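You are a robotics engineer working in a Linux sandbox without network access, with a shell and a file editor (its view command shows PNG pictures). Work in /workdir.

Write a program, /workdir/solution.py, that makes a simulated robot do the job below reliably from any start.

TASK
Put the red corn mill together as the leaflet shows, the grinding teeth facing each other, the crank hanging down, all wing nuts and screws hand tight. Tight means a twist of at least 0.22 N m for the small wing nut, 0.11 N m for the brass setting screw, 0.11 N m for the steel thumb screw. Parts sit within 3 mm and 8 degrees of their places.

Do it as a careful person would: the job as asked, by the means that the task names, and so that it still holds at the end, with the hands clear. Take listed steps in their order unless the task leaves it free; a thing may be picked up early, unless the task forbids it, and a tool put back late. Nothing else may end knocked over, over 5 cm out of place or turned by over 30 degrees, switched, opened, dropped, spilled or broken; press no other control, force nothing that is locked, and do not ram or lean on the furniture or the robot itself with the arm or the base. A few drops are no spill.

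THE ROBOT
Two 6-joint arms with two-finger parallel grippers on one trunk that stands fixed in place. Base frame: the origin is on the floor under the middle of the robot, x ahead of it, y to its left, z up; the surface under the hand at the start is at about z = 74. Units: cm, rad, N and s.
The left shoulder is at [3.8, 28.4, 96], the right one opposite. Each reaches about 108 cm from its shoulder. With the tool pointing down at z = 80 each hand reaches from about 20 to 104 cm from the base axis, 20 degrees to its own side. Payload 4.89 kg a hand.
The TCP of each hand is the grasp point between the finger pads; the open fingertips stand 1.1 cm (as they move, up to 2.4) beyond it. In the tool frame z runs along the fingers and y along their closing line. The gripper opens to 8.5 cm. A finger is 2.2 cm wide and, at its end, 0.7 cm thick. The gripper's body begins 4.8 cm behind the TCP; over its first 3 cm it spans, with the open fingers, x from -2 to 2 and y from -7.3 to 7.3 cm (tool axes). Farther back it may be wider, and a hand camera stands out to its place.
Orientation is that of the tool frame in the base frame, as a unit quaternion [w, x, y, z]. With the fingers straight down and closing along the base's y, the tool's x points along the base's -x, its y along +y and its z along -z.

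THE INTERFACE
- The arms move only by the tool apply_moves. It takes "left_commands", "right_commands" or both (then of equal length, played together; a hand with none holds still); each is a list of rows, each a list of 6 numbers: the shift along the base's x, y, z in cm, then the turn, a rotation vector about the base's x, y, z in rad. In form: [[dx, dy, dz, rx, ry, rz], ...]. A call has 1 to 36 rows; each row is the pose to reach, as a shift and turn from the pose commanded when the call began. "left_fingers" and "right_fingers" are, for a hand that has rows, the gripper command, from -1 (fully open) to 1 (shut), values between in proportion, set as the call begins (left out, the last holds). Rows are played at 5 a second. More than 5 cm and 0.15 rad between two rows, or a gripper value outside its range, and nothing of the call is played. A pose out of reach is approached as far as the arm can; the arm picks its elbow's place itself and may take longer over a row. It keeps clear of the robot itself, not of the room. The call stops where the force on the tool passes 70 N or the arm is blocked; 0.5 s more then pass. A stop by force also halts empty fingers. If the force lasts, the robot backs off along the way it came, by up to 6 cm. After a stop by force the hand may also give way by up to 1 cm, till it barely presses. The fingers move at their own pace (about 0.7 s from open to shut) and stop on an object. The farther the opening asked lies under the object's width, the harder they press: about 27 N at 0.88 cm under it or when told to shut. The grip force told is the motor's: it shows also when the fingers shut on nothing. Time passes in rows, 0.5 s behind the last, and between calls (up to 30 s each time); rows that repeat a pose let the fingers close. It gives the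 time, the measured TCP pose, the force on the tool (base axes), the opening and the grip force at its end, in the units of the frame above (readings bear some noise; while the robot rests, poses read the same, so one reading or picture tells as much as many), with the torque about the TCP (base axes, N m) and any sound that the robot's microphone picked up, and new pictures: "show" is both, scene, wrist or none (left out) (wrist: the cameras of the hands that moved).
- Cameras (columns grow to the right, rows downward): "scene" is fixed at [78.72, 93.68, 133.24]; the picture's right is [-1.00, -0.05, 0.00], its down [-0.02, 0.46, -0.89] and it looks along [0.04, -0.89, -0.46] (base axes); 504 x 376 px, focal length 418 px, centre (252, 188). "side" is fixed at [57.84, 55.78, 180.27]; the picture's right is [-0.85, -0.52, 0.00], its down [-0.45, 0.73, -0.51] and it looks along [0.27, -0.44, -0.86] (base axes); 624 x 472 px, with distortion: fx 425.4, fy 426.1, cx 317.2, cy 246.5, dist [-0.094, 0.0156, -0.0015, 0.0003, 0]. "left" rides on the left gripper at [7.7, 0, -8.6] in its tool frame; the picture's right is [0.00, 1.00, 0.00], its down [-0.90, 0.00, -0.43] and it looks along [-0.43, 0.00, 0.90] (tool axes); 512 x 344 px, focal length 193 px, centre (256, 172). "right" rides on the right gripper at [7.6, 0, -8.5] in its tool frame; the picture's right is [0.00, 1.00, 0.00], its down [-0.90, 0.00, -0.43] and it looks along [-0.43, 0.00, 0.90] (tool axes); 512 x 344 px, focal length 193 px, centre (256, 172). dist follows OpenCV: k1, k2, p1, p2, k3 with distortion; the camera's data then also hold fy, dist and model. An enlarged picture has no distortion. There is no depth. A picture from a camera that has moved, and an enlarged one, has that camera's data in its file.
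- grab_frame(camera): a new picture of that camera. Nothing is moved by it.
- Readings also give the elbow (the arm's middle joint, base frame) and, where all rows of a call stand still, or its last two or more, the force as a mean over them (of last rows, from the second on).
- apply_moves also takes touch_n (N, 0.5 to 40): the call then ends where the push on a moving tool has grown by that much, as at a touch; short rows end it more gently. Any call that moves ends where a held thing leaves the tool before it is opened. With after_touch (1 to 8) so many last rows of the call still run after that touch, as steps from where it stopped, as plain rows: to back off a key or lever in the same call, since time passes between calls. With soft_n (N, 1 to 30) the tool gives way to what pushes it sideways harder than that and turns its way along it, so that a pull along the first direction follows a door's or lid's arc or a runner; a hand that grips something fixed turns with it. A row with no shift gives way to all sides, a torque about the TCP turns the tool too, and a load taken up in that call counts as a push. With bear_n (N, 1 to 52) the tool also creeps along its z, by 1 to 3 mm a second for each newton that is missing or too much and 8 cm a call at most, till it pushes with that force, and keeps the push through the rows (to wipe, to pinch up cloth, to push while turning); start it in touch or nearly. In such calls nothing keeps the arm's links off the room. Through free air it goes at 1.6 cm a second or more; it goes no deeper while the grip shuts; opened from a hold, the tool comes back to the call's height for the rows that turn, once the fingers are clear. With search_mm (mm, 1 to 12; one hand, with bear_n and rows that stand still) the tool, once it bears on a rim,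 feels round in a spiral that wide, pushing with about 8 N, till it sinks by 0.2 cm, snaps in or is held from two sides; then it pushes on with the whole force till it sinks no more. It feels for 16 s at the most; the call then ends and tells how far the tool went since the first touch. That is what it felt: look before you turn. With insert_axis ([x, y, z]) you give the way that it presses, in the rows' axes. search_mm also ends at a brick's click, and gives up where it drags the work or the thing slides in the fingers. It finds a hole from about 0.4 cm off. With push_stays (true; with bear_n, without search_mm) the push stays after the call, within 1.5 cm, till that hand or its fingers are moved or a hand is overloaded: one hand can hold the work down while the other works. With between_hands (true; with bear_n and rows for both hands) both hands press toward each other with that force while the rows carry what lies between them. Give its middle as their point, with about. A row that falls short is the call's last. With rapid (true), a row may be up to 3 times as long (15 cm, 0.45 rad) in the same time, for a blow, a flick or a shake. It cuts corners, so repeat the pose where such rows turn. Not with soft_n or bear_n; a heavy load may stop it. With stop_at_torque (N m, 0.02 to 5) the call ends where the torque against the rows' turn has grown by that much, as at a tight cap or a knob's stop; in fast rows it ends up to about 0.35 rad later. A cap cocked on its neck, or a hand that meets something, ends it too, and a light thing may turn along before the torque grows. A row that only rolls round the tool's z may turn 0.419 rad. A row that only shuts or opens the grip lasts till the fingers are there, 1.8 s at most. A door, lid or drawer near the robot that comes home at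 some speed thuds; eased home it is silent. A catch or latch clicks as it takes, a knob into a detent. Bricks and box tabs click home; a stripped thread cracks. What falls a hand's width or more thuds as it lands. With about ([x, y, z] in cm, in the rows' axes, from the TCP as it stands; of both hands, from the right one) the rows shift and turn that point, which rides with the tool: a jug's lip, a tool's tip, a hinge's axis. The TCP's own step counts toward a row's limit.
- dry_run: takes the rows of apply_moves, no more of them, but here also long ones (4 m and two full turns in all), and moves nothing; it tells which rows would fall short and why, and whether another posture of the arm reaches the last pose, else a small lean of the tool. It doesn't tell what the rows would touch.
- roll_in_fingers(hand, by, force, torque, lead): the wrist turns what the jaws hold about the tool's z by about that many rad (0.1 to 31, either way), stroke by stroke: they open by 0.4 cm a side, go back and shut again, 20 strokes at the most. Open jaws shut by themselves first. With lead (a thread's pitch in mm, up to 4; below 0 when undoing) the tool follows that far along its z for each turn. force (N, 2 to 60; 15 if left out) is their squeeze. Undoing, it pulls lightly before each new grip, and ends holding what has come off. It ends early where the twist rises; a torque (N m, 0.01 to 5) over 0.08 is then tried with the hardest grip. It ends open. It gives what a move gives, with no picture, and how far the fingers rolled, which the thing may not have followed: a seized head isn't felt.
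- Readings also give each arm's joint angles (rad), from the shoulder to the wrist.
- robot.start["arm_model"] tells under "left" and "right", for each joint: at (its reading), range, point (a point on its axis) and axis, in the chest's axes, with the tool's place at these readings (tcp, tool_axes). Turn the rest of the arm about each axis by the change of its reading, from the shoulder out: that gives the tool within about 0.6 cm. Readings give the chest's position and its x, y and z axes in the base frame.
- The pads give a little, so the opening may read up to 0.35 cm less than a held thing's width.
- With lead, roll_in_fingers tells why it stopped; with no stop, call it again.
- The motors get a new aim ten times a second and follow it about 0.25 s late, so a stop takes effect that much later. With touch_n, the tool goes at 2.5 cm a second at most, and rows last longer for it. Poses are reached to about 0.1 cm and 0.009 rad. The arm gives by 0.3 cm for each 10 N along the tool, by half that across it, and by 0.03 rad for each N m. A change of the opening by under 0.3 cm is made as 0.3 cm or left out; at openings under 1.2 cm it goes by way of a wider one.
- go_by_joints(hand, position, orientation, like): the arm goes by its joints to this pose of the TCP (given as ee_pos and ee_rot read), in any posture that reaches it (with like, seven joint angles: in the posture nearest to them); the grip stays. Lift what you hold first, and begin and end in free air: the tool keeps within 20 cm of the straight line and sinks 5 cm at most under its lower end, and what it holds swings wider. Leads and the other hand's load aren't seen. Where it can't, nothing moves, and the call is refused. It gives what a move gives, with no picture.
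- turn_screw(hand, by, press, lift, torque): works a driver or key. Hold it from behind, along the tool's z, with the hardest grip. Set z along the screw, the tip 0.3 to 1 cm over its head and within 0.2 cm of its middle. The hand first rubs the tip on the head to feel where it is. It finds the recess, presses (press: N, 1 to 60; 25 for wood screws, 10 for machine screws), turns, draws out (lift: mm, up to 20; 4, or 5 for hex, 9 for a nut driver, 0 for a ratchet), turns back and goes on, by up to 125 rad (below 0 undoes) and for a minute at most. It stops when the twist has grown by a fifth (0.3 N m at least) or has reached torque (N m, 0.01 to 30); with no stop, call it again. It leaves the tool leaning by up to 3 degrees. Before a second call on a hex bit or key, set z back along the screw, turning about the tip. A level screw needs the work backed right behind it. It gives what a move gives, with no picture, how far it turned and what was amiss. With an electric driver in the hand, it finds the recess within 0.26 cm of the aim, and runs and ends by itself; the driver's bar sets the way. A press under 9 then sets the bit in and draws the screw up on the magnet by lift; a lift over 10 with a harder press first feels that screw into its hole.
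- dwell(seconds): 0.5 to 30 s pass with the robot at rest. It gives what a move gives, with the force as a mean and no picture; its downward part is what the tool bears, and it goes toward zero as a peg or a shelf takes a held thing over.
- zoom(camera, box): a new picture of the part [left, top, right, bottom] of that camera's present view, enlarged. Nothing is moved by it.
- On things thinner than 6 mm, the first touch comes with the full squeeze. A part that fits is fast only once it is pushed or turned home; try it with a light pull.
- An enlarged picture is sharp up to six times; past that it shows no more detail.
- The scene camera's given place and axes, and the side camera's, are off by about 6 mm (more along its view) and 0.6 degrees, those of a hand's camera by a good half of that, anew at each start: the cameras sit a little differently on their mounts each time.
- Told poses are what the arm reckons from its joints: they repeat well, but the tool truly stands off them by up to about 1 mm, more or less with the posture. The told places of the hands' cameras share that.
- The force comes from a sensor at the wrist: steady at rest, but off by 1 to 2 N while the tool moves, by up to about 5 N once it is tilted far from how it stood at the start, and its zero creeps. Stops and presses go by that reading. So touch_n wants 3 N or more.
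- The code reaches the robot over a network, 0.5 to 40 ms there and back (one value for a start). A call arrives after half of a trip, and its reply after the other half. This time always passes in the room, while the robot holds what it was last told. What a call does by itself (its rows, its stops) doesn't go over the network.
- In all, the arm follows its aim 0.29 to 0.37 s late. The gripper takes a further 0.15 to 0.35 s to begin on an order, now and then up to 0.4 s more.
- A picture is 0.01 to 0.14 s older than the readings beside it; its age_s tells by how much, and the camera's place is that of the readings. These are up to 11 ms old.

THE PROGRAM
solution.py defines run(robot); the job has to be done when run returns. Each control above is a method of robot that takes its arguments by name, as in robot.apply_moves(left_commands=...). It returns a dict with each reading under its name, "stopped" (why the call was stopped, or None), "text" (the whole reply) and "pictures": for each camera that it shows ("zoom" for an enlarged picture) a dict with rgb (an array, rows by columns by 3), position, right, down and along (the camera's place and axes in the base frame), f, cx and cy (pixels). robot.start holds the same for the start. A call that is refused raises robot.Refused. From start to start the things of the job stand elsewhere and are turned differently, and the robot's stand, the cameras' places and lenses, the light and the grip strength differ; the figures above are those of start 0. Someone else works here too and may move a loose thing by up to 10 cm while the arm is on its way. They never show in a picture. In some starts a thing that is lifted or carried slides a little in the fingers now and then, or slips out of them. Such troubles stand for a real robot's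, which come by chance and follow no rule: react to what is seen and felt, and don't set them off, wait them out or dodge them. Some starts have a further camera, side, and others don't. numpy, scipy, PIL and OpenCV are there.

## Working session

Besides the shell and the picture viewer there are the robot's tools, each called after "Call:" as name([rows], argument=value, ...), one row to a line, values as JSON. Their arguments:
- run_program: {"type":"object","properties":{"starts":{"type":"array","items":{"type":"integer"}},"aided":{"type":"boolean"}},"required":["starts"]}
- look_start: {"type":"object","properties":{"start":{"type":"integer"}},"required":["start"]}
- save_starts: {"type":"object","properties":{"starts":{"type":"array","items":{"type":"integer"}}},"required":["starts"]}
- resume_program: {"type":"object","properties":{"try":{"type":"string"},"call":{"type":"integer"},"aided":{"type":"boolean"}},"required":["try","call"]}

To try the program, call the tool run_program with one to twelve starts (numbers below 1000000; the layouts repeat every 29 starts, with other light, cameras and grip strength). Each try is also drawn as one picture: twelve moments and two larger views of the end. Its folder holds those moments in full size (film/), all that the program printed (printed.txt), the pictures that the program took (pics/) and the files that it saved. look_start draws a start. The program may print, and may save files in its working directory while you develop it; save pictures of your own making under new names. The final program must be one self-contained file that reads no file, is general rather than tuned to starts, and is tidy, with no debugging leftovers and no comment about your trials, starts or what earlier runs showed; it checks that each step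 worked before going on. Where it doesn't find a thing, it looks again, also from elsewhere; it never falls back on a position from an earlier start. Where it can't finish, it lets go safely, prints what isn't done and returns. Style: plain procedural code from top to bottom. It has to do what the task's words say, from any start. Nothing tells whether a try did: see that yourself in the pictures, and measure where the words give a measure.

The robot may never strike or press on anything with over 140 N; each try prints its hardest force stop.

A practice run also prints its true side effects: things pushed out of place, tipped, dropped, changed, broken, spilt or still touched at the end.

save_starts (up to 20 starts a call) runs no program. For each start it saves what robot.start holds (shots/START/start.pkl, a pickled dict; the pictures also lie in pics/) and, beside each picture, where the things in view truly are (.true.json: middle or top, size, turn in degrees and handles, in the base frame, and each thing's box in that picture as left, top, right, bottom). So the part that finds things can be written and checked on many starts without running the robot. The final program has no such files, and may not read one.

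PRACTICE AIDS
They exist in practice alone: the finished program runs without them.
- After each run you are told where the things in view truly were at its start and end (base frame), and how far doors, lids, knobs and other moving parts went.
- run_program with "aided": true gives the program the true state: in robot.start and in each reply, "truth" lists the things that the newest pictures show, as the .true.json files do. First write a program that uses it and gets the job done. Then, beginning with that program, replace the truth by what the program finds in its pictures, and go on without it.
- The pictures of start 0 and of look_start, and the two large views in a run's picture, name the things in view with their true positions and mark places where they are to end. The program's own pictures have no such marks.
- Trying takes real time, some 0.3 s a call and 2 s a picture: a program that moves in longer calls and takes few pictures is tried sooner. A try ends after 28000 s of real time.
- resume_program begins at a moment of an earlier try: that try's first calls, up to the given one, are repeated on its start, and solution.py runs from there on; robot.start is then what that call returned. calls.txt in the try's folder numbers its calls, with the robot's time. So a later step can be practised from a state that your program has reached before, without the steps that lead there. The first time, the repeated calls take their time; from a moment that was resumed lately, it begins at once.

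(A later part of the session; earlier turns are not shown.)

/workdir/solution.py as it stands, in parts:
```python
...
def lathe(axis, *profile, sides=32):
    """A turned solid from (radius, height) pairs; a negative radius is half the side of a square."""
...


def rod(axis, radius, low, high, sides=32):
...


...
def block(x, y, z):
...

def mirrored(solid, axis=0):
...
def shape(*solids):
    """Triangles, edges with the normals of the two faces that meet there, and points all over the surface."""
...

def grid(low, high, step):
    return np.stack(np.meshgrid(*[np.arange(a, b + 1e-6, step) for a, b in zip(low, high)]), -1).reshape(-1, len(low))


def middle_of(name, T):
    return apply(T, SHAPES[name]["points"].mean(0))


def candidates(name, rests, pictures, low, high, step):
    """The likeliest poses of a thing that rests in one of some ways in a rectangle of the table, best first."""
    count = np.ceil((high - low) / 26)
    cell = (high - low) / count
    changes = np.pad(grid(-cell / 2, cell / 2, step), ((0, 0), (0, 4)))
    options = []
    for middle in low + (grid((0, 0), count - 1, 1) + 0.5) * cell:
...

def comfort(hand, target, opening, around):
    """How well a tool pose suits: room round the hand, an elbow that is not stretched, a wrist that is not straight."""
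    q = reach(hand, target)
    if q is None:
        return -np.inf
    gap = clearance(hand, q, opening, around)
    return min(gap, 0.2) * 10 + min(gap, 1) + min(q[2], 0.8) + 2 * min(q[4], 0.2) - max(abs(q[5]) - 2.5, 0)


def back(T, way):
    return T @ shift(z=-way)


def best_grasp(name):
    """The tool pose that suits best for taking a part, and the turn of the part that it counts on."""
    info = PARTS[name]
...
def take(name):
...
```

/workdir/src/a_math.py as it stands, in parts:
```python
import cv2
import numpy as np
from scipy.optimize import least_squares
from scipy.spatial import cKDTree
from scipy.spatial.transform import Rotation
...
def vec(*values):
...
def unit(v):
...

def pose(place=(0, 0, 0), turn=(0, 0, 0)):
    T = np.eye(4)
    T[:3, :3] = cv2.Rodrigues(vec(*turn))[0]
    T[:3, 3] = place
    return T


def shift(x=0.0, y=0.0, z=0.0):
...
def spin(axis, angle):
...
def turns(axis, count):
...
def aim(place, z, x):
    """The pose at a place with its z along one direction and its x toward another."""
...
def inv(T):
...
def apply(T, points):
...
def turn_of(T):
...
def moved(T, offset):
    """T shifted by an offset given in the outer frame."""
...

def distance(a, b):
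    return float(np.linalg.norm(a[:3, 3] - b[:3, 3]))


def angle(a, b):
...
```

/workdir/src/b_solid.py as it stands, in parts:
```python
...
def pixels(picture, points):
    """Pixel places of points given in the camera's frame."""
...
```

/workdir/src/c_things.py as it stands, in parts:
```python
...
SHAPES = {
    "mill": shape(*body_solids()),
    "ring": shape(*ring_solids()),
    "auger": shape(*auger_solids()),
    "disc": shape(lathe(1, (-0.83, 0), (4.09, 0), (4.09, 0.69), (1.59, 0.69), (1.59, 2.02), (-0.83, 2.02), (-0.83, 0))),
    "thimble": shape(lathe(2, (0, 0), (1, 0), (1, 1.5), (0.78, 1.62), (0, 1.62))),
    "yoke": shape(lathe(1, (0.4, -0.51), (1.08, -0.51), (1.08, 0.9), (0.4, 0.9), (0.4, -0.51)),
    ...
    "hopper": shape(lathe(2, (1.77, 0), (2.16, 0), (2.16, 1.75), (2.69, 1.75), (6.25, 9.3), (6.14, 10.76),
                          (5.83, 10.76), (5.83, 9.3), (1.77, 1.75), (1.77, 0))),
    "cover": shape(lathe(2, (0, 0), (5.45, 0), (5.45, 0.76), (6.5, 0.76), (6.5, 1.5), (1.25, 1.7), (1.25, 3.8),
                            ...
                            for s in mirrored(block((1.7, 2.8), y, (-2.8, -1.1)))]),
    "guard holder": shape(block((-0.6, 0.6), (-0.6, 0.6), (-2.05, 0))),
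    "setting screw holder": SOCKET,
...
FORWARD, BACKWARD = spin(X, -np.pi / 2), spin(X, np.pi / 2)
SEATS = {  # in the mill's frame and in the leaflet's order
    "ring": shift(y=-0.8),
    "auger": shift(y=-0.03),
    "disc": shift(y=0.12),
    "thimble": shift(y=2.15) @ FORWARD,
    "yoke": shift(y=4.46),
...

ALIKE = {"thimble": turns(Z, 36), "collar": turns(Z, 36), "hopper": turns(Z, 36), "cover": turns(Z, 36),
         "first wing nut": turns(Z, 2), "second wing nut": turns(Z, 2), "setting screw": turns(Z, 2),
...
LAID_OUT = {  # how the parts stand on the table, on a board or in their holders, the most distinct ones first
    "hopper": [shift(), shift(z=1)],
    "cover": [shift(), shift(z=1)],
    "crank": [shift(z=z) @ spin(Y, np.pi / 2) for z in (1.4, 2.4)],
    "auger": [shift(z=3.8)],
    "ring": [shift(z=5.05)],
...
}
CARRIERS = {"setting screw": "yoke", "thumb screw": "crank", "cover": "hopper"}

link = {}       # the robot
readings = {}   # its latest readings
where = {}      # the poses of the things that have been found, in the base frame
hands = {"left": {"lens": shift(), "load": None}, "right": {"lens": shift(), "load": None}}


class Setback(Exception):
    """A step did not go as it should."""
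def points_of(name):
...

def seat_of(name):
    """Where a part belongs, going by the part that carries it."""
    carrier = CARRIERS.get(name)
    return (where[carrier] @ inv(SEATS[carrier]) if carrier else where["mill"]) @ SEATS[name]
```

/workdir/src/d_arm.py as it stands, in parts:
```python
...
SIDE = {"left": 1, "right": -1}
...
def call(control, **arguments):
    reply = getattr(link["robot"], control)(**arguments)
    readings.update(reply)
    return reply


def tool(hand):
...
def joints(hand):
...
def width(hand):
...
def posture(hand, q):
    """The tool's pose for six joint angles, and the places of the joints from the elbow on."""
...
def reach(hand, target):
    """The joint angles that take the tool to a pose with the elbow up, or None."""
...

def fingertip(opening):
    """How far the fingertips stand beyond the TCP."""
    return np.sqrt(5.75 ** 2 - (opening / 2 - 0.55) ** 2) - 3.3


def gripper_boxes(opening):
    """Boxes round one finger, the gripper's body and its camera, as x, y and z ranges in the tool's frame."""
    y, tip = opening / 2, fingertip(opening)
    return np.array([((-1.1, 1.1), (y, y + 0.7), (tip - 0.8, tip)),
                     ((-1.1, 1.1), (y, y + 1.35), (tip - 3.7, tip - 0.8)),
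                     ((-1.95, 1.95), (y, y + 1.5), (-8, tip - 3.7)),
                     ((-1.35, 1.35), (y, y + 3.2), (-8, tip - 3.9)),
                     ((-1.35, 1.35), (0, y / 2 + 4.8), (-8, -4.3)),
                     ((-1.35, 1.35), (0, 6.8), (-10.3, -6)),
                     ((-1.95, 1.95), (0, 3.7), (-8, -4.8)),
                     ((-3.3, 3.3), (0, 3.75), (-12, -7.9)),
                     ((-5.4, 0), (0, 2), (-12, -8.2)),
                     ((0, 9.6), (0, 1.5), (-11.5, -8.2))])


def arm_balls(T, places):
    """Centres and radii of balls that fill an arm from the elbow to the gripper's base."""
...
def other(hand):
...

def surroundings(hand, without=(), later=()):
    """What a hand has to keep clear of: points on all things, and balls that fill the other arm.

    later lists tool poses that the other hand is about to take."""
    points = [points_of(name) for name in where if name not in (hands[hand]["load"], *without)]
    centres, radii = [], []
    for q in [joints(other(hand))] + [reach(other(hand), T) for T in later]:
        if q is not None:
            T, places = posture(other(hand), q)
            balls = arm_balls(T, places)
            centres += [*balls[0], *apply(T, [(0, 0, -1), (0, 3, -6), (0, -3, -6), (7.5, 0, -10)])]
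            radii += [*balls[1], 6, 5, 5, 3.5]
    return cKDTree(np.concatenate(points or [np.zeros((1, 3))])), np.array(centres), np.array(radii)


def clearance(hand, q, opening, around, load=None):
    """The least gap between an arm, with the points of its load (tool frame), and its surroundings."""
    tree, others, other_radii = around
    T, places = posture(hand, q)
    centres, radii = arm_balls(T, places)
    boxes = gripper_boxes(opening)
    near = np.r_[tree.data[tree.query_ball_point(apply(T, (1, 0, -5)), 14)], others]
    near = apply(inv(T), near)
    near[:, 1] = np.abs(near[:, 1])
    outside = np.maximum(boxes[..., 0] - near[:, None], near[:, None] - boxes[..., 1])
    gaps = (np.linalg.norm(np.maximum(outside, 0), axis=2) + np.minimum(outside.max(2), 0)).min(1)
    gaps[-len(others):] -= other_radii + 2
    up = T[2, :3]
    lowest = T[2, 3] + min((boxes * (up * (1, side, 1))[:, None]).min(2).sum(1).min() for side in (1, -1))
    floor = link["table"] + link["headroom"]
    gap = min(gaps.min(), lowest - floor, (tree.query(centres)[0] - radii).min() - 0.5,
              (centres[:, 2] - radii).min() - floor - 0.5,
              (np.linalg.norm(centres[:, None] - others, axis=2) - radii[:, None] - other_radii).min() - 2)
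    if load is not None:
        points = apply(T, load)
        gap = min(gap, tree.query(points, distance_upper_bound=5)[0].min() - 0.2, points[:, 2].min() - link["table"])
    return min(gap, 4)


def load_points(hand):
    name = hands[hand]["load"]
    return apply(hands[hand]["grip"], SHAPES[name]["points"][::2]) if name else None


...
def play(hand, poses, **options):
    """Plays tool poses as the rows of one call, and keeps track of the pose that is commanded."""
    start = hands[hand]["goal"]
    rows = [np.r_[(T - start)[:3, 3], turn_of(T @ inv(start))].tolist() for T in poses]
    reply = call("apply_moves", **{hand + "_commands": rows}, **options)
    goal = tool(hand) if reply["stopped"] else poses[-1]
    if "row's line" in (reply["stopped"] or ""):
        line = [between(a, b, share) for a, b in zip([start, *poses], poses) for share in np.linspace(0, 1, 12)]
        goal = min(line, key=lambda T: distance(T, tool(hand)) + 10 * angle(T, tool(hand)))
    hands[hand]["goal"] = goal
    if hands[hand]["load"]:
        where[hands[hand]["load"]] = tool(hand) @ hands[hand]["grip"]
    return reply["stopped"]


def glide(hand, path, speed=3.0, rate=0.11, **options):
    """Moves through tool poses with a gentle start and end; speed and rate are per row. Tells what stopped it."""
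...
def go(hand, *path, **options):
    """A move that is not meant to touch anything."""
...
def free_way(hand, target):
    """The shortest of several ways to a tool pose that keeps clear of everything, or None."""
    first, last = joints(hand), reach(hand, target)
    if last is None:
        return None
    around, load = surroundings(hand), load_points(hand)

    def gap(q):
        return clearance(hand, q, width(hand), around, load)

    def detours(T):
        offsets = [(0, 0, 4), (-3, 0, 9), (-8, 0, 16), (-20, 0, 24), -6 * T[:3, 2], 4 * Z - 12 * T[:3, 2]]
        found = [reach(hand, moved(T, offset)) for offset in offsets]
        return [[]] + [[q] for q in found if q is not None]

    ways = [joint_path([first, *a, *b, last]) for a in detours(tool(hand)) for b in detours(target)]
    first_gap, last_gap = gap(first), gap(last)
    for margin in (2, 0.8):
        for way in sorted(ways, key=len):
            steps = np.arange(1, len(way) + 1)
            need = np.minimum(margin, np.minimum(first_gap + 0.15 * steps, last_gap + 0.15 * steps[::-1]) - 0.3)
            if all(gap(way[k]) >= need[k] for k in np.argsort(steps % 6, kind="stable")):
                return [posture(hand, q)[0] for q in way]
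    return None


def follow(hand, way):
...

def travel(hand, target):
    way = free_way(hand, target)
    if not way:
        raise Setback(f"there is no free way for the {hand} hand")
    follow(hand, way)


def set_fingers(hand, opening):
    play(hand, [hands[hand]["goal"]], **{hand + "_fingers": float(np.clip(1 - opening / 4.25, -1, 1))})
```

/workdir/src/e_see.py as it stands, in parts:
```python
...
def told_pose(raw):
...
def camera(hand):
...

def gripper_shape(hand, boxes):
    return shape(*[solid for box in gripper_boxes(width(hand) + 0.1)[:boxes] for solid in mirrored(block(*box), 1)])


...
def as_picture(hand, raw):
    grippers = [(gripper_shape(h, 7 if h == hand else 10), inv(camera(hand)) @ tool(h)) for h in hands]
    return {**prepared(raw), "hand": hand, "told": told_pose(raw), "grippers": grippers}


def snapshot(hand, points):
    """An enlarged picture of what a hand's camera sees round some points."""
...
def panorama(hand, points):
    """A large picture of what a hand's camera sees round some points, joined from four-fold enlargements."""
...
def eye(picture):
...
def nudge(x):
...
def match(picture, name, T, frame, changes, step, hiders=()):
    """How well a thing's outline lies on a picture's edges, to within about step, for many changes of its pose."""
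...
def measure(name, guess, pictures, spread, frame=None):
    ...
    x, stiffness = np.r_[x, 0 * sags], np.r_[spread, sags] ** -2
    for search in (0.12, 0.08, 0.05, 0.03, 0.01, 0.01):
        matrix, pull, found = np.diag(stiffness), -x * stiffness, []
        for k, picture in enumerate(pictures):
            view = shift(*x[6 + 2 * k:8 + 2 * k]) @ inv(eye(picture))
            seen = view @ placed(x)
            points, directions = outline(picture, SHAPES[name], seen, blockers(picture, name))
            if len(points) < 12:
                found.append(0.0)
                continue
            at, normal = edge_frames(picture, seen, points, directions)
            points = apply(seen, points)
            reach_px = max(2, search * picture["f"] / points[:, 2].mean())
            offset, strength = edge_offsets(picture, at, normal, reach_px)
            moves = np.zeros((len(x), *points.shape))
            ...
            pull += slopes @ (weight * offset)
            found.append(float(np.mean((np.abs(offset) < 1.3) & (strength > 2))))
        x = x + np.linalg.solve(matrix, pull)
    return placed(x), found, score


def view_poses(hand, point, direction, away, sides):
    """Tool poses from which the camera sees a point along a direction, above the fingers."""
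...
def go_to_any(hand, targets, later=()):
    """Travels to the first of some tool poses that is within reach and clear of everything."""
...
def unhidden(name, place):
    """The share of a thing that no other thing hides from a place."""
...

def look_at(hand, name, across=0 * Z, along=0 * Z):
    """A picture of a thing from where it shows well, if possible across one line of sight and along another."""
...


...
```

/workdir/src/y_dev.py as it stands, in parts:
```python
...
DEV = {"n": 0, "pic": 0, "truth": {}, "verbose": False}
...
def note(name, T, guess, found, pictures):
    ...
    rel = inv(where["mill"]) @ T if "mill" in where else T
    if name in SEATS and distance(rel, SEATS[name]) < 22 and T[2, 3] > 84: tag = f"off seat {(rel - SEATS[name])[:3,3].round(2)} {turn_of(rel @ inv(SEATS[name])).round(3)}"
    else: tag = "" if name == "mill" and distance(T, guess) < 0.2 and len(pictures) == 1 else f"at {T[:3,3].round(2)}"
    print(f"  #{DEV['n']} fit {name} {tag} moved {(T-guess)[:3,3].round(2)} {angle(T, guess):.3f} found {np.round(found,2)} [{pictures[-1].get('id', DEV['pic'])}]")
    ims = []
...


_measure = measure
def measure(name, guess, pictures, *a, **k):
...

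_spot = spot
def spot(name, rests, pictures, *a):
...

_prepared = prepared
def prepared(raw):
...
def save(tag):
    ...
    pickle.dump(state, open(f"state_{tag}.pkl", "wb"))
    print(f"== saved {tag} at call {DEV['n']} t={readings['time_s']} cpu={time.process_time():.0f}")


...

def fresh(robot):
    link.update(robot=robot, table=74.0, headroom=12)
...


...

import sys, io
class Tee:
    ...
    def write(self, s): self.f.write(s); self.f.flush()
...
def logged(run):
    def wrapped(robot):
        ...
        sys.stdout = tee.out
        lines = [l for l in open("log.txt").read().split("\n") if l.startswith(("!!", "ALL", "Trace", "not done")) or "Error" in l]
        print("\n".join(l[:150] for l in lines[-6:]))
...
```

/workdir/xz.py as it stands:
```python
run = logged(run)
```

View /workdir/v/a.png

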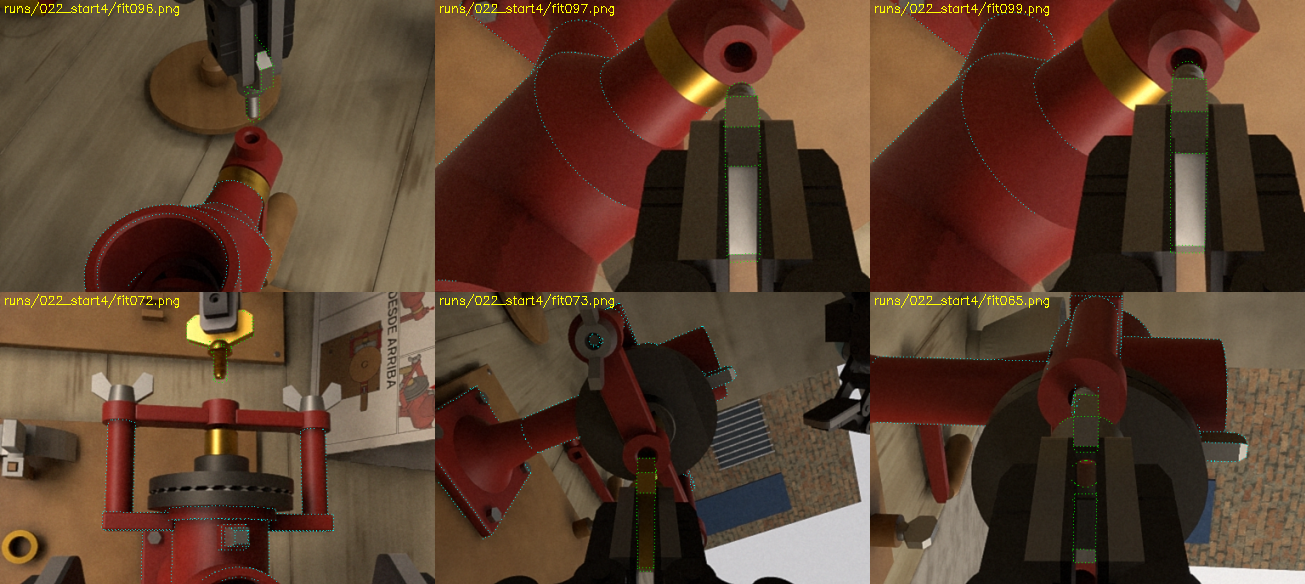

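```bash
cd /workdir; cp -r src src_v1; python3 - <<'E'
s=open('src/c_things.py').read()
a=s.index('ALIKE = {'); b=s.index('CARRIERS =')
s=s[:a]+'''LAID_OUT = {  # how the parts stand on a flat top or in their holders, the most distinct ones first
    "hopper": shift(),
    "cover": shift(),
    "crank": shift(z=1.4) @ spin(Y, np.pi / 2),
    "auger": shift(z=2.8),
    "ring": shift(z=4.05),
    "disc": shift(z=4.1),
    "guard": shift(z=2.05),
    "yoke": shift(z=1.1),
    "collar": shift(),
    "thimble": shift(),
    "thumb screw": shift(z=0.2),
    "setting screw": shift(z=0.2),
    "first wing nut": shift(),
    "second wing nut": shift(),
}
'''+s[b:]
s=s.replace('shape(block((-0.6, 0.6), (-0.6, 0.6), (-2.05, 0))),','shape(block((-0.6, 0.6), (-0.6, 0.6), (-2.05, 0)), rod(2, 0.35, 0, 1.7, sides=8)),')
s=s.replace('''"thimble": shape(lathe(2, (0, 0), (1, 0), (1, 1.5), (0.78, 1.62), (0, 1.62))),''','''"thimble": shape(lathe(2, (0, 1.32), (0.53, 1.32), (0.53, 0), (1, 0), (1, 1.5), (0.78, 1.62), (0, 1.62))),''')
s=s.replace('''(5.83, 10.76), (5.83, 9.3), (1.77, 1.75), (1.77, 0))),''','''(5.83, 10.76), (5.83, 9.3), (2.33, 1.95), (1.77, 1.95), (1.77, 0))),''')
s=s.replace('''link = {}       # the robot
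''','''link = {}       # the robot, the table's height, and the room that is left over it for parts not yet found
''')
s=s.replace('''hands = {"left": {"lens": shift(), "load": None}, "right": {"lens": shift(), "load": None}}
''','''hands = {}      # for each hand: the pose commanded, where its camera sits, and what it holds in which way
''')
s=s.replace('''def seat_of(name):''','''def middle_of(name, T):
    return apply(T, SHAPES[name]["points"].mean(0))


def radius_of(name):
    points = SHAPES[name]["points"]
    return np.linalg.norm(points - points.mean(0), axis=1).max()


def seat_of(name):''')
open('src/c_things.py','w').write(s.rstrip()+"\n\n\n")

s=open('src/d_arm.py').read()
s=s.replace('''    reply = getattr(link["robot"], control)(**arguments)
''','''    try:
        reply = getattr(link["robot"], control)(**arguments)
    except link["robot"].Refused as refusal:
        raise Setback(f"{control} was refused: {refusal}") from refusal
''')
s=s.replace('''def surroundings(hand, without=(), later=()):
    """What a hand has to keep clear of: points on all things, and balls that fill the other arm.

    later lists tool poses that the other hand is about to take."""''','''def parking(hand):
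    return aim((52, 30 * SIDE[hand], link["table"] + 38), -Z, -X)


def surroundings(hand, without=(), later=(), alone=False):
    """What a hand has to keep clear of: points on all things, and balls that fill the other arm.

    later lists tool poses that the other hand is about to take; alone counts on that hand being parked."""''')
s=s.replace('''    for q in [joints(other(hand))] + [reach(other(hand), T) for T in later]:
''','''    now = reach(other(hand), parking(other(hand))) if alone else joints(other(hand))
    for q in [now] + [reach(other(hand), T) for T in later]:
''')
s=s.replace('''def clearance(hand, q, opening, around, load=None):
    """The least gap between an arm, with the points of its load (tool frame), and its surroundings."""
    tree, others, other_radii = around
    T, places = posture(hand, q)
    centres, radii = arm_balls(T, places)
    boxes = gripper_boxes(opening)
    near = np.r_[tree.data[tree.query_ball_point(apply(T, (1, 0, -5)), 14)], others]
    near = apply(inv(T), near)
    near[:, 1] = np.abs(near[:, 1])
    outside = np.maximum(boxes[..., 0] - near[:, None], near[:, None] - boxes[..., 1])
    gaps = (np.linalg.norm(np.maximum(outside, 0), axis=2) + np.minimum(outside.max(2), 0)).min(1)
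    gaps[-len(others):] -= other_radii + 2
''','''def gripper_gaps(T, opening, points):
    """How far each of some points lies outside a gripper."""
    boxes, near = gripper_boxes(opening), apply(inv(T), points)
    near[:, 1] = np.abs(near[:, 1])
    outside = np.maximum(boxes[..., 0] - near[:, None], near[:, None] - boxes[..., 1])
    return (np.linalg.norm(np.maximum(outside, 0), axis=2) + np.minimum(outside.max(2), 0)).min(1)


def clearance(hand, q, opening, around, load=None):
    """The least gap between an arm, with the points of its load (tool frame), and its surroundings."""
    tree, others, other_radii = around
    T, places = posture(hand, q)
    centres, radii = arm_balls(T, places)
    boxes = gripper_boxes(opening)
    gaps = gripper_gaps(T, opening, np.r_[tree.data[tree.query_ball_point(apply(T, (1, 0, -5)), 14)], others])
    gaps[-len(others):] -= other_radii + 2
''')
s=s.replace('''def load_points(hand):''','''def comfort(hand, target, opening, around):
    """How well a tool pose suits: room round the hand, an elbow that is not stretched, a wrist that is not straight."""
    q = reach(hand, target)
    if q is None:
        return -np.inf
    gap = clearance(hand, q, opening, around)
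    return min(gap, 0.2) * 10 + min(gap, 1) + min(q[2], 0.8) + 2 * min(q[4], 0.2) - max(abs(q[5]) - 2.5, 0)


def load_points(hand):''')
s=s.replace('''        where[hands[hand]["load"]] = tool(hand) @ hands[hand]["grip"]
    return''','''        where[hands[hand]["load"]] = tool(hand) @ hands[hand]["grip"]
    if "left the tool" in (reply["stopped"] or ""):
        raise Setback("a part has slipped out of the fingers")
    return''')
s=s.replace('''    first_gap, last_gap = gap(first), gap(last)
    for margin in (2, 0.8):''','''    first_gap, last_gap = gap(first), gap(last)
    for margin in (2, 0.8) if last_gap > -0.25 else ():''')
a=s.index('def travel'); b=s.index('def set_fingers')
s=s[:a]+'''def travel(hand, target, insist=True):
    """Goes to a tool pose through free air; if need be, the other hand makes room."""
    way = free_way(hand, target)
    if not way and insist and not hands[other(hand)]["load"]:
        travel(other(hand), parking(other(hand)), insist=False)
        way = free_way(hand, target)
    if not way:
        raise Setback(f"there is no free way for the {hand} hand")
    follow(hand, way)


def park(hand):
    if distance(tool(hand), parking(hand)) > 1:
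        travel(hand, parking(hand))


'''+s[b:]
open('src/d_arm.py','w').write(s.rstrip()+"\n\n\n")

s=open('src/a_math.py').read()
s=s.replace('''def distance(a, b):''','''def back(T, way):
    """T drawn back along its own z."""
    return T @ shift(z=-way)


def distance(a, b):''')
s=s.replace('''def pose(place''','''def grid(low, high, step):
    lines = [np.arange(a, b + 1e-6, step) for a, b in zip(low, high)]
    return np.stack(np.meshgrid(*lines), -1).reshape(-1, len(low))


def pose(place''')
s=s.replace("from scipy.spatial import cKDTree","from scipy.spatial import ConvexHull, cKDTree").replace("import cv2\n","from functools import cache\n\nimport cv2\n")
open('src/a_math.py','w').write(s.rstrip()+"\n\n\n")

s=open('src/e_see.py').read()
s=s.replace('''def gripper_shape(hand, boxes):
    return shape(*[solid for box in gripper_boxes(width(hand) + 0.1)[:boxes] for solid in mirrored(block(*box), 1)])
''','''@cache
def gripper_shape(opening, boxes=10):
    return shape(*[solid for box in gripper_boxes(opening)[:boxes] for solid in mirrored(block(*box), 1)])
''')
s=s.replace('''[(gripper_shape(h, 7 if h == hand else 10), inv(camera(hand)) @ tool(h)) for h in hands]''','''[(gripper_shape(round(width(h) + 0.1, 1), 7 if h == hand else 10), inv(camera(hand)) @ tool(h))
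                for h in hands]''')
s=s.replace("found.append(0.0)","found.append(0.4)")
s=s.replace("found.append(float(np.mean((np.abs(offset) < 1.3) & (strength > 2))))","found.append((np.sum((np.abs(offset) < 1.3) & (strength > 2)) + 2) / (len(points) + 5))")
a=s.index('def look_at')
s=s[:a]+'''def look_at(hand, name, across=0 * Z, along=0 * Z, margin=0.0):
    """A picture of a thing from where it shows well, if possible across one line of sight and along another."""
    middle, options = middle_of(name, where[name]), []
    for turn in turns(Z, 12):
        for slope in (0.45, 0.8, 1.8):
            direction = apply(turn, unit((1, 0, -slope)))
            score = (2 * unhidden(name, middle - direction * 20) + 0.2 * direction[0] - 0.3 * (slope < 0.5)
                     - (direction @ across) ** 2 + (direction @ along) ** 2)
            options += [(score - 0.04 * away, direction, away + radius_of(name)) for away in (15, 22, 30)]
    options.sort(key=lambda option: -option[0])
    go_to_any(hand, (T for _, direction, away in options for T in view_poses(hand, middle, direction, away, [-Z, Z])))
    return snapshot(hand, np.concatenate([points_of(name) + margin * corner for corner in grid([-1] * 3, [1] * 3, 2)]))


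'''
open('src/e_see.py','w').write(s)
E
git -C /workdir status 2>/dev/null | head -1; python3 --version
rm src/f_grips.py
cat > src/f0_parts.py <<'E'
E
rm src/f0_parts.py
cat > src/c_w_parts.py <<'E'
# ---------------------------------------------------------------- how each part is held and put on

def fingertip(opening):
    """How far the fingertips stand beyond the TCP."""
    return np.sqrt(5.75 ** 2 - (opening / 2 - 0.55) ** 2) - 3.3


def pinch(point, depth, toward, side, thickness):
    """A grip: the tool's pose with the fingertips at a depth beyond a point, and the thickness that they hold.

    side is where the camera goes."""
    return aim(vec(*point) + unit(toward) * (depth - fingertip(thickness)), toward, side), thickness


def leaning(point, depth, axis, degrees, sides, thickness):
    """Grips from above that lean about an axis."""
    return [pinch(point, depth, apply(spin(axis, np.radians(d)), -Z), side, thickness)
            for d in degrees for side in sides]


def upright(low, degrees, thickness):
    """Grips on a standing round part that lean either way and keep the fingers' corners at a height."""
    leans = [side * np.radians(d) for d in degrees for side in (1, -1)]
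    return [pinch((0.5 * np.sin(a), 0, low + 1.1 * abs(np.sin(a))), 0, apply(spin(Y, -a), -Z), X, thickness)
            for a in leans]


def part(hand, axis, ways, standoff, grips, pinches, depth=-0.3, slack=1.3):
    """A part goes on against an axis of its own, from a standoff on, and fits in so many ways round that axis.

    Its hand takes it in one of the grips down to a depth before the seat, and opens by the slack.
    The pinches (a point, the closing line, the thickness) are where it can be held for other purposes."""
    return {"hand": hand, "axis": axis, "turns": turns(axis, ways), "standoff": standoff, "grips": grips,
            "pinches": pinches, "depth": depth, "slack": slack}


def wing_nut():
    return part("left", Z, 2, 1.1, [pinch((0, 0, z), 0, -Z, X, 0.45) for z in (1.15,)],
                [((0, 0, 1.25), X, 3.4), ((0, 0, 0.35), Y, 1.6), ((0, 0, 1.5), Y, 0.45)])


def screw(hand, shank, head):
    return part(hand, Z, 2, 2.1, [pinch((0, 0, 2.6), 0, -Z, X, 0.56)],
                [((0, 0, 0.7), X, shank), ((0, 0, 0.7), Y, shank), ((0, 0, 3.1), X, head), ((0, 0, 3.2), Y, 0.56)])


PARTS = {
    "ring": part("left", Y, 1, 1.3, leaning((0, 0.39, 0), -3.3, Y, (-38, -45, -32), (-X, X), 0.8),
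                 [(apply(T, (0, 0.39, 3.3)), Y, 0.8) for T in turns(Y, 12)]
                 + [(apply(T, (0, 0.38, 3.14)), T[:3, 2], 1.9) for T in turns(Y, 12)], depth=-0.2, slack=0.8),
    "auger": part("left", Y, 4, 18.3, leaning((0, -4.86, 0), 1.2, X, (-15, -22), (Y,), 3.98),
                  [((0, y, 0), T[:3, 0], 3.98) for y in (-7.7, -2) for T in turns(Y, 16)[:4]], depth=6.6),
    "disc": part("left", Y, 4, 3.8, leaning((0, 2.05, 0), 0.9, X, (-35, -42), (Y,), 3.18)
                 + leaning((0, 1.15, 0), 0, X, (-90, -75), (Z, -Z), 3.18),
                 [(apply(T, (0, 0.3, 3.2)), Y, 0.8) for T in turns(Y, 12)[:3]]
                 + [(point, T[:3, 0], thickness) for point, thickness in (((0, 1.5, 0), 3.18), ((0, 0.35, 0), 8.18))
                    for T in turns(Y, 12)[:3]], depth=-0.5),
    "thimble": part("left", Z, 12, 1.7, upright(0.2, (15, 25, 35, 45, 60), 2) + upright(0.85, (0,), 2),
                    [((0, 0, z), X, 2) for z in (0.35, 0.8, 1.2)]),
    "yoke": part("left", Y, 2, 2.1, leaning((0, 0.195, 0), -0.2, Y, (-20, -28), (-X, X), 1.41),
                 [((3, 0, 0), Z, 1.4), ((3, 0, 0), Y, 0.91), ((0, 0.2, 0), Z, 2.16)], depth=0.85, slack=0.45),
    "first wing nut": wing_nut(),
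    "second wing nut": wing_nut(),
    "setting screw": screw("left", 0.8, 4),
    "collar": part("right", Z, 12, 4.2, upright(0.15, (8, 18, 30, 42), 2.78), [((0, 0, 0.45), X, 2.78)]),
    "crank": part("right", -Y, 1, 3.3, leaning((0, 0, -5), 0.7, Y, (-60, -66), (-Z,), 0.8),
                  [((0, 0, -8.5), Y, 0.8), ((0, 0, -8.5), X, 1.44), ((0, 0, -3), Y, 0.8), ((0, 0, 0), X, 2.8),
                   ((0, -2.2, -12), X, 2.82), ((0, -2.2, -12), Z, 2.82)]),
    "thumb screw": screw("right", 0.6, 2.8),
    "guard": part("left", Z, 1, 2.3, leaning((0, 2.4, 1.4), 0, X, (-20, -28), (Y,), 1.05),
                  [((0, 2.4, 2), X, 1.05), ((0, 0, 0.8), X, 1.51)]
                  + [((x, 2.5, -0.3), Y, 2.61) for x in (-2.8, 2.8)]
                  + [(apply(spin(Y, a), (0, 2.5, 4.65)) - 4 * Z, apply(spin(Y, a), Z), 0.45) for a in (-0.7, 0.7)]),
    "hopper": part("right", Z, 12, 2.3, leaning((0, 6, 10), 0.7, Y, (0, 25, -25), (X, -X), 0.35),
                   [((0, 6, 10), Y, 0.35), ((0, 0, 0.8), X, 4.32)]),
    "cover": part("right", Z, 12, 1.5, leaning((0, 0, 2.5), 0, Y, (35, -35, 42, -42), (X,), 2.5),
                  [((0, 0, 3), X, 2.5), ((0, 4.6, 0.8), Z, 1.58)]),
}
THREADS = {  # the pitch, the twist that counts as tight, and an opening in which the wings can turn
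    "first wing nut": (0.1, 0.22, 4.2), "second wing nut": (0.1, 0.22, 4.2),
    "setting screw": (0.125, 0.11, 4.8), "thumb screw": (0.1, 0.11, 3.8)}
ROUND = ("thimble", "collar", "hopper", "cover")
NEARLY_ROUND = (*ROUND, "ring", "disc", "auger")


def way_out(name):
    return seat_of(name)[:3, :3] @ PARTS[name]["axis"]


def nearest_seat(name):
    """The seated pose that is turned most like the part as it is now."""
    all_round = name in ROUND or name in THREADS
    seats = [seat_of(name) @ turn for turn in (turns(Z, 180) if all_round else PARTS[name]["turns"])]
    return min(seats, key=lambda seat: angle(seat, where[name]))


def off_seat(name):
    """How far a part stands before its seat, how far beside the way there, and how much askew."""
    seat, out = nearest_seat(name), way_out(name)
    offset = (where[name] - seat)[:3, 3]
    return offset @ out, np.linalg.norm(np.cross(offset, out)), angle(seat, where[name])


E
python3 - <<'E'
s=open('/workdir/src/d_arm.py').read()
a=s.index('def fingertip'); b=s.index('def gripper_boxes')
open('/workdir/src/d_arm.py','w').write(s[:a]+s[b:])
E
cat > mk.sh <<'E'
#!/bin/bash
# mk.sh extras... : dev build;  mk.sh : final build
cd /workdir
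if [ $# -gt 0 ]; then cat src/[a-x]_*.py src/y_dev.py "$@" > solution.py; else cat src/[a-x]_*.py > solution.py; fi
python3 -m py_compile solution.py
E
ls src
```

```text
Python 3.13.15
a_math.py
b_solid.py
c_things.py
c_w_parts.py
d_arm.py
e_see.py
f_find.py
g_handle.py
h_screw.py
x_run.py
y_dev.py
```

```bash
cd /workdir; python3 - <<'E'
s=open('src/d_arm.py').read()
s=s.replace('''    floor = link["table"] + link["headroom"]
''','''    floor = link["table"] + max([min(2 * radius_of(name), 12) for name in SEATS if name not in where], default=0)
''')
s=s.replace('''    """The least gap between an arm, with the points of its load (tool frame), and its surroundings."""''','''    """The least gap between an arm, with the points of its load (tool frame), and its surroundings.

    The room that parts not yet found could take up over the table counts as taken."""''')
open('src/d_arm.py','w').write(s)
s=open('src/c_things.py').read()
s=s.replace("# the robot, the table's height, and the room that is left over it for parts not yet found","# the robot and the table's height").replace("def radius_of","@cache\ndef radius_of")
open('src/c_things.py','w').write(s)
E
cat > src/f_find.py <<'E'
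# ---------------------------------------------------------------- finding things

TABLE = vec(60, -58), vec(110, 48)  # the corners of the part of the table that the hands can work on
STATIONS = [((84, 6), (0.45, -0.3, -1), 58), ((88, 14), (0.12, -0.1, -1), 48), ((84, 10), (0.3, -0.9, -1), 56)]


@cache
def rests(name):
    """The poses in which a part can lie still on a flat top, and the one in which it is laid out."""
    middle = middle_of(name, shift())
    faces = ConvexHull(SHAPES[name]["triangles"].reshape(-1, 3) - middle).equations
    steady = ((-faces[:, :3] * faces[:, 3:]) @ faces[:, :3].T + faces[:, 3]).max(1) < 0.01
    alike = turns(PARTS[name]["axis"], 72) if name in NEARLY_ROUND else PARTS[name]["turns"]
    poses = [LAID_OUT[name]]
    for face in sorted(faces[steady], key=lambda face: -face[3]):
        T = inv(aim(middle - face[:3] * face[3], -face[:3], X + 0.6 * Y + 0.3 * Z))
        if not any(abs(T[2, 3] - U[2, 3]) < 0.4 and (T @ turn)[2, :3] @ U[2, :3] > 0.97
                   for U in poses for turn in alike):
            poses.append(T)
    return poses


def turned_round(name, poses):
    """Resting poses in steps round the vertical."""
    return [turn @ T for T in poses
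            for turn in turns(Z, 1 if name in NEARLY_ROUND and abs(T[2, :3] @ PARTS[name]["axis"]) > 0.99 else 36)]


def coarseness(name):
    return np.clip(radius_of(name) / 11, 0.25, 0.9)


def candidates(name, poses, pictures, low, high, heights=(0, 1)):
    """The likeliest poses of a thing that rests in one of some ways over a rectangle of the table, best first."""
    step, count = coarseness(name), np.ceil((high - low) / 26.1)
    cell = (high - low) / count
    changes = np.concatenate([np.pad(grid(-cell / 2, cell / 2, step), ((0, 0), (0, 4))) + (0, 0, z, 0, 0, 0)
                              for z in heights]).astype(np.float32)
    options = []
    for middle in low + (grid((0, 0), count - 1, 1) + 0.5) * cell:
        for rest in poses:
            T = moved(rest, (*middle - middle_of(name, rest)[:2], link["table"]))
            scores = np.mean([match(picture, name, T, shift(), changes, step) for picture in pictures], 0)
            for _ in range(3):
                best = scores.argmax()
                options.append((scores[best], moved(T, changes[best, :3])))
                scores[np.abs(changes[:, 0] - changes[best, 0]) + np.abs(changes[:, 1] - changes[best, 1]) < 2.5] = -1
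    return [T for _, T in sorted(options, key=lambda option: -option[0])]


def best_fits(name, guesses, pictures, tilt=0.02, count=8):
    """Measures the first few guesses that differ and are not where other things are. The best fit comes first."""
    step, tried, fits = coarseness(name), [], []
    others = [points_of(thing) for thing in where if thing in (*SEATS, "mill") and thing != name]
    taken = cKDTree(np.concatenate([np.zeros((1, 3)), *others]))
    for T in guesses:
        free = np.mean(taken.query(apply(T, SHAPES[name]["points"]), distance_upper_bound=1)[0] < 0.35) < 0.2
        if free and all(distance(T, U) > 1.5 * step or angle(T, U) > 0.3 for U in tried):
            tried.append(T)
            spread = (step / 2, step / 2, 0.05 + 2.5 * tilt, tilt, tilt, max(tilt, 0.06))
            fits.append(measure(name, T, pictures, spread, pose(middle_of(name, T))))
            if len(fits) == count:
                break
    return sorted(fits, key=lambda fit: -fit[2])


def spot(name, poses, pictures, low, high):
    return best_fits(name, candidates(name, turned_round(name, poses), pictures, low, high), pictures)


def overview(station, low, high):
    """Pictures of a rectangle of the table from both hands, which stand at one of several pairs of stations."""
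    point, direction, away = STATIONS[station]
    for hand, side in SIDE.items():
        point_here = vec(point[0], point[1] * side, link["table"])
        go_to_any(hand, (T for farther in (0, -5, 5) for T in view_poses(
            hand, point_here, vec(*direction) * (1, side, 1), away + farther, [-X, side * Y, -side * Y])))
    corners = [(x, y, link["table"] + z) for x in (low[0], high[0]) for y in (low[1], high[1]) for z in (0, 8)]
    return [panorama(hand, corners) for hand in hands]


def with_teeth_in_front(picture, T):
    """The ring's pose, turned over if need be: on the face with the teeth the brightness flickers."""
    front = (eye(picture) - T)[:3, 3] @ T[:3, 1] > 0
    circle = np.array([apply(turn, (3.4, 0.69 * front, 0)) for turn in turns(Y, 400)])
    at = pixels(picture, apply(inv(eye(picture)) @ T, circle))
    light = cv2.remap(picture["image"][..., 0], np.float32(at[None]), None, cv2.INTER_LINEAR)[0]
    flicker = np.percentile(np.abs(light[4:] - light[:-4]) / (light[4:] + light[:-4] + 6), 40)
    return T if (flicker > 0.032) == front else T @ shift(y=0.69) @ spin(Z, np.pi)


def closest_fit(name, guesses, pictures):
    """The pose that fits close pictures best, with its turn about the part's axis; None if the part is not there."""
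    axis = PARTS[name]["axis"]
    fits = best_fits(name, guesses, pictures, 0.08, 16)
    fits = best_fits(name, [fit[0] for fit in fits[:4]], pictures, 0.05)
    if not fits:
        return None
    T = max(fits, key=lambda fit: np.mean(fit[1]) + fit[2])[0]
    fits = [measure(name, T @ turn, pictures, (0.08, 0.08, 0.08, *(0.02 + 0.05 * np.abs(axis))))
            for turn in turns(axis, 1 if name in ROUND else 24)]
    merits = [np.mean(found) + score + 0.02 * (angle(T, U) < 0.15) for U, found, score in fits]
    T, found, _ = fits[np.argmax(merits)]
    if np.mean(found) < 0.55:
        return None
    return with_teeth_in_front(pictures[0], T) if name == "ring" else T


def inspect(name, T, guesses=None):
    """Looks closely at a place where a part may be, and works out how it lies. Tells whether it is there."""
    hand = PARTS[name]["hand"] if guesses else "left" if T[1, 3] > 0 else "right"
    park(other(hand))
    where[name] = T
    pictures = [look_at(hand, name, along=1.5 * T[:3, 1] * (name == "ring"), margin=1)]
    pictures.append(look_at(hand, name, across=eye(pictures[0])[:3, 2], margin=1))
    middle = middle_of(name, where.pop(name))[:2]
    guesses = guesses or candidates(name, turned_round(name, rests(name)), pictures, middle - 3, middle + 3,
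                                    np.arange(0, 2.6, 1 / 3))
    T = closest_fit(name, [T, *guesses], pictures)
    if T is not None:
        where[name] = T
    return T is not None


def find(name, near=None):
    """Looks for a part from one pair of stations after another: round a place, and all over the table."""
    areas = [TABLE] if near is None else [(near[:2] - 13, near[:2] + 13), TABLE]
    for station in range(len(STATIONS)):
        for low, high in areas:
            tried = []
            for T, _, score in spot(name, rests(name), overview(station, low, high), low, high):
                middle = middle_of(name, T)
                if score > 0.16 and len(tried) < 2 and all(np.linalg.norm(middle - m) > 2.5 for m in tried):
                    tried.append(middle)
                    if inspect(name, T):
                        return
    raise Setback(f"the {name} is not to be seen")


def place_mill(T):
    where.update(mill=T, board=T, backdrop=T)
    link["table"] = T[2, 3] - 16.5


def calibrate(pictures):
    """Works out the mill's pose, and how the cameras truly sit on the hands, from how the mill shows in pictures."""
    mill, points = where["mill"], SHAPES["mill"]["points"]
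    points = points[points[:, 2] > -4][::40]
    for picture in pictures:
        if "mill" not in picture:
            T, found, _ = measure("mill", mill, [picture], [0.5] * 3 + [0.015] * 3, mill @ shift(y=-4))
            picture["mill"] = pixels(picture, apply(inv(eye(picture)) @ T, points)) if found[0] > 0.55 else None
    pictures = [picture for picture in pictures if picture["mill"] is not None]
    spread = np.r_[2, 2, 2, 0.01, 0.01, 0.1, ([0.35] * 3 + [0.006] * 3) * 2, [0.04] * 3 * len(pictures)]

    def misfit(x):
        lenses = {"left": nudge(x[6:12]), "right": nudge(x[12:18])}
        errors = [pixels(p, apply(inv(moved(p["told"], sag) @ lenses[p["hand"]]) @ mill @ nudge(x), points)) - p["mill"]
                  for p, sag in zip(pictures, x[18:].reshape(-1, 3))]
        return np.r_[np.ravel(errors), x / spread]

    x = least_squares(misfit, 0 * spread, x_scale=spread).x
    hands["left"]["lens"], hands["right"]["lens"] = nudge(x[6:12]), nudge(x[12:18])
    place_mill(mill @ nudge(x))
    return [picture["hand"] for picture in pictures]


def find_mill():
    """Finds the mill and checks the cameras against it. Gives the pictures of the whole table."""
    for station in range(len(STATIONS)):
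        pictures = overview(station, *TABLE)
        fits = spot("mill", [shift(z=16.5)], pictures[:1], *TABLE)
        if fits and fits[0][2] > 0.25:
            break
    else:
        raise Setback("the mill is not to be seen")
    place_mill(fits[0][0])
    calibrate(pictures)
    views, body = list(pictures), points_of("mill")
    sights = [((0.8, -0.5, -0.8), -Y), ((0.1, -0.35, -1), -X), ((0.25, -1, -0.55), Y), ((0.5, -0.7, -0.55), Z)]
    for hand, side in SIDE.items():
        for direction, up in np.array(sights) * (1, side, 1):
            go_to_any(hand, [T for away in (24, 28, 33)
                             for T in view_poses(hand, apply(where["mill"], (0, -4, 1)), direction, away, [up, Z, -X])])
            views.append(snapshot(hand, body[body[:, 2] > where["mill"][2, 3] - 4]))
        park(hand)
    if min(map(calibrate(views).count, hands)) < 3:
        raise Setback("the mill does not show clearly")
    return pictures


def note_holder(name):
    """A part that stands as it does in its holder tells where that holder is."""
    level = np.abs((where[name] - moved(LAID_OUT[name], (link["table"] + 1) * Z))[2]).max() < 0.4
    if level and name + " holder" in SHAPES:
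        where[name + " holder"] = where[name]


def survey():
    """Finds the mill and all its parts."""
    where.clear()
    pictures = find_mill()
    for name, rest in LAID_OUT.items():
        fits = spot(name, [rest], pictures, *TABLE)
        if fits and fits[0][2] > 0.25:
            where[name] = fits[0][0]
            note_holder(name)
    for name in LAID_OUT:
        if name not in where or (name == "ring" and not inspect(name, where[name])):
            find(name)
        note_holder(name)


E
cat > src/g_handle.py <<'E'
# ---------------------------------------------------------------- taking, handing over and letting go

def opening_for(thickness):
    return float(np.clip(thickness + 1.4, 2.4, 8.5))


@cache
def final_grips(name):
    """The grips in which a part can be put on: the tool's pose in the part's frame, the thickness, and a merit."""
    return [(turn @ T, thickness, -0.1 * rank) for rank, (T, thickness) in enumerate(PARTS[name]["grips"])
            for turn in PARTS[name]["turns"]]


@cache
def spare_grips(name):
    """All the grips round a part's pinches in which only the pads touch it."""
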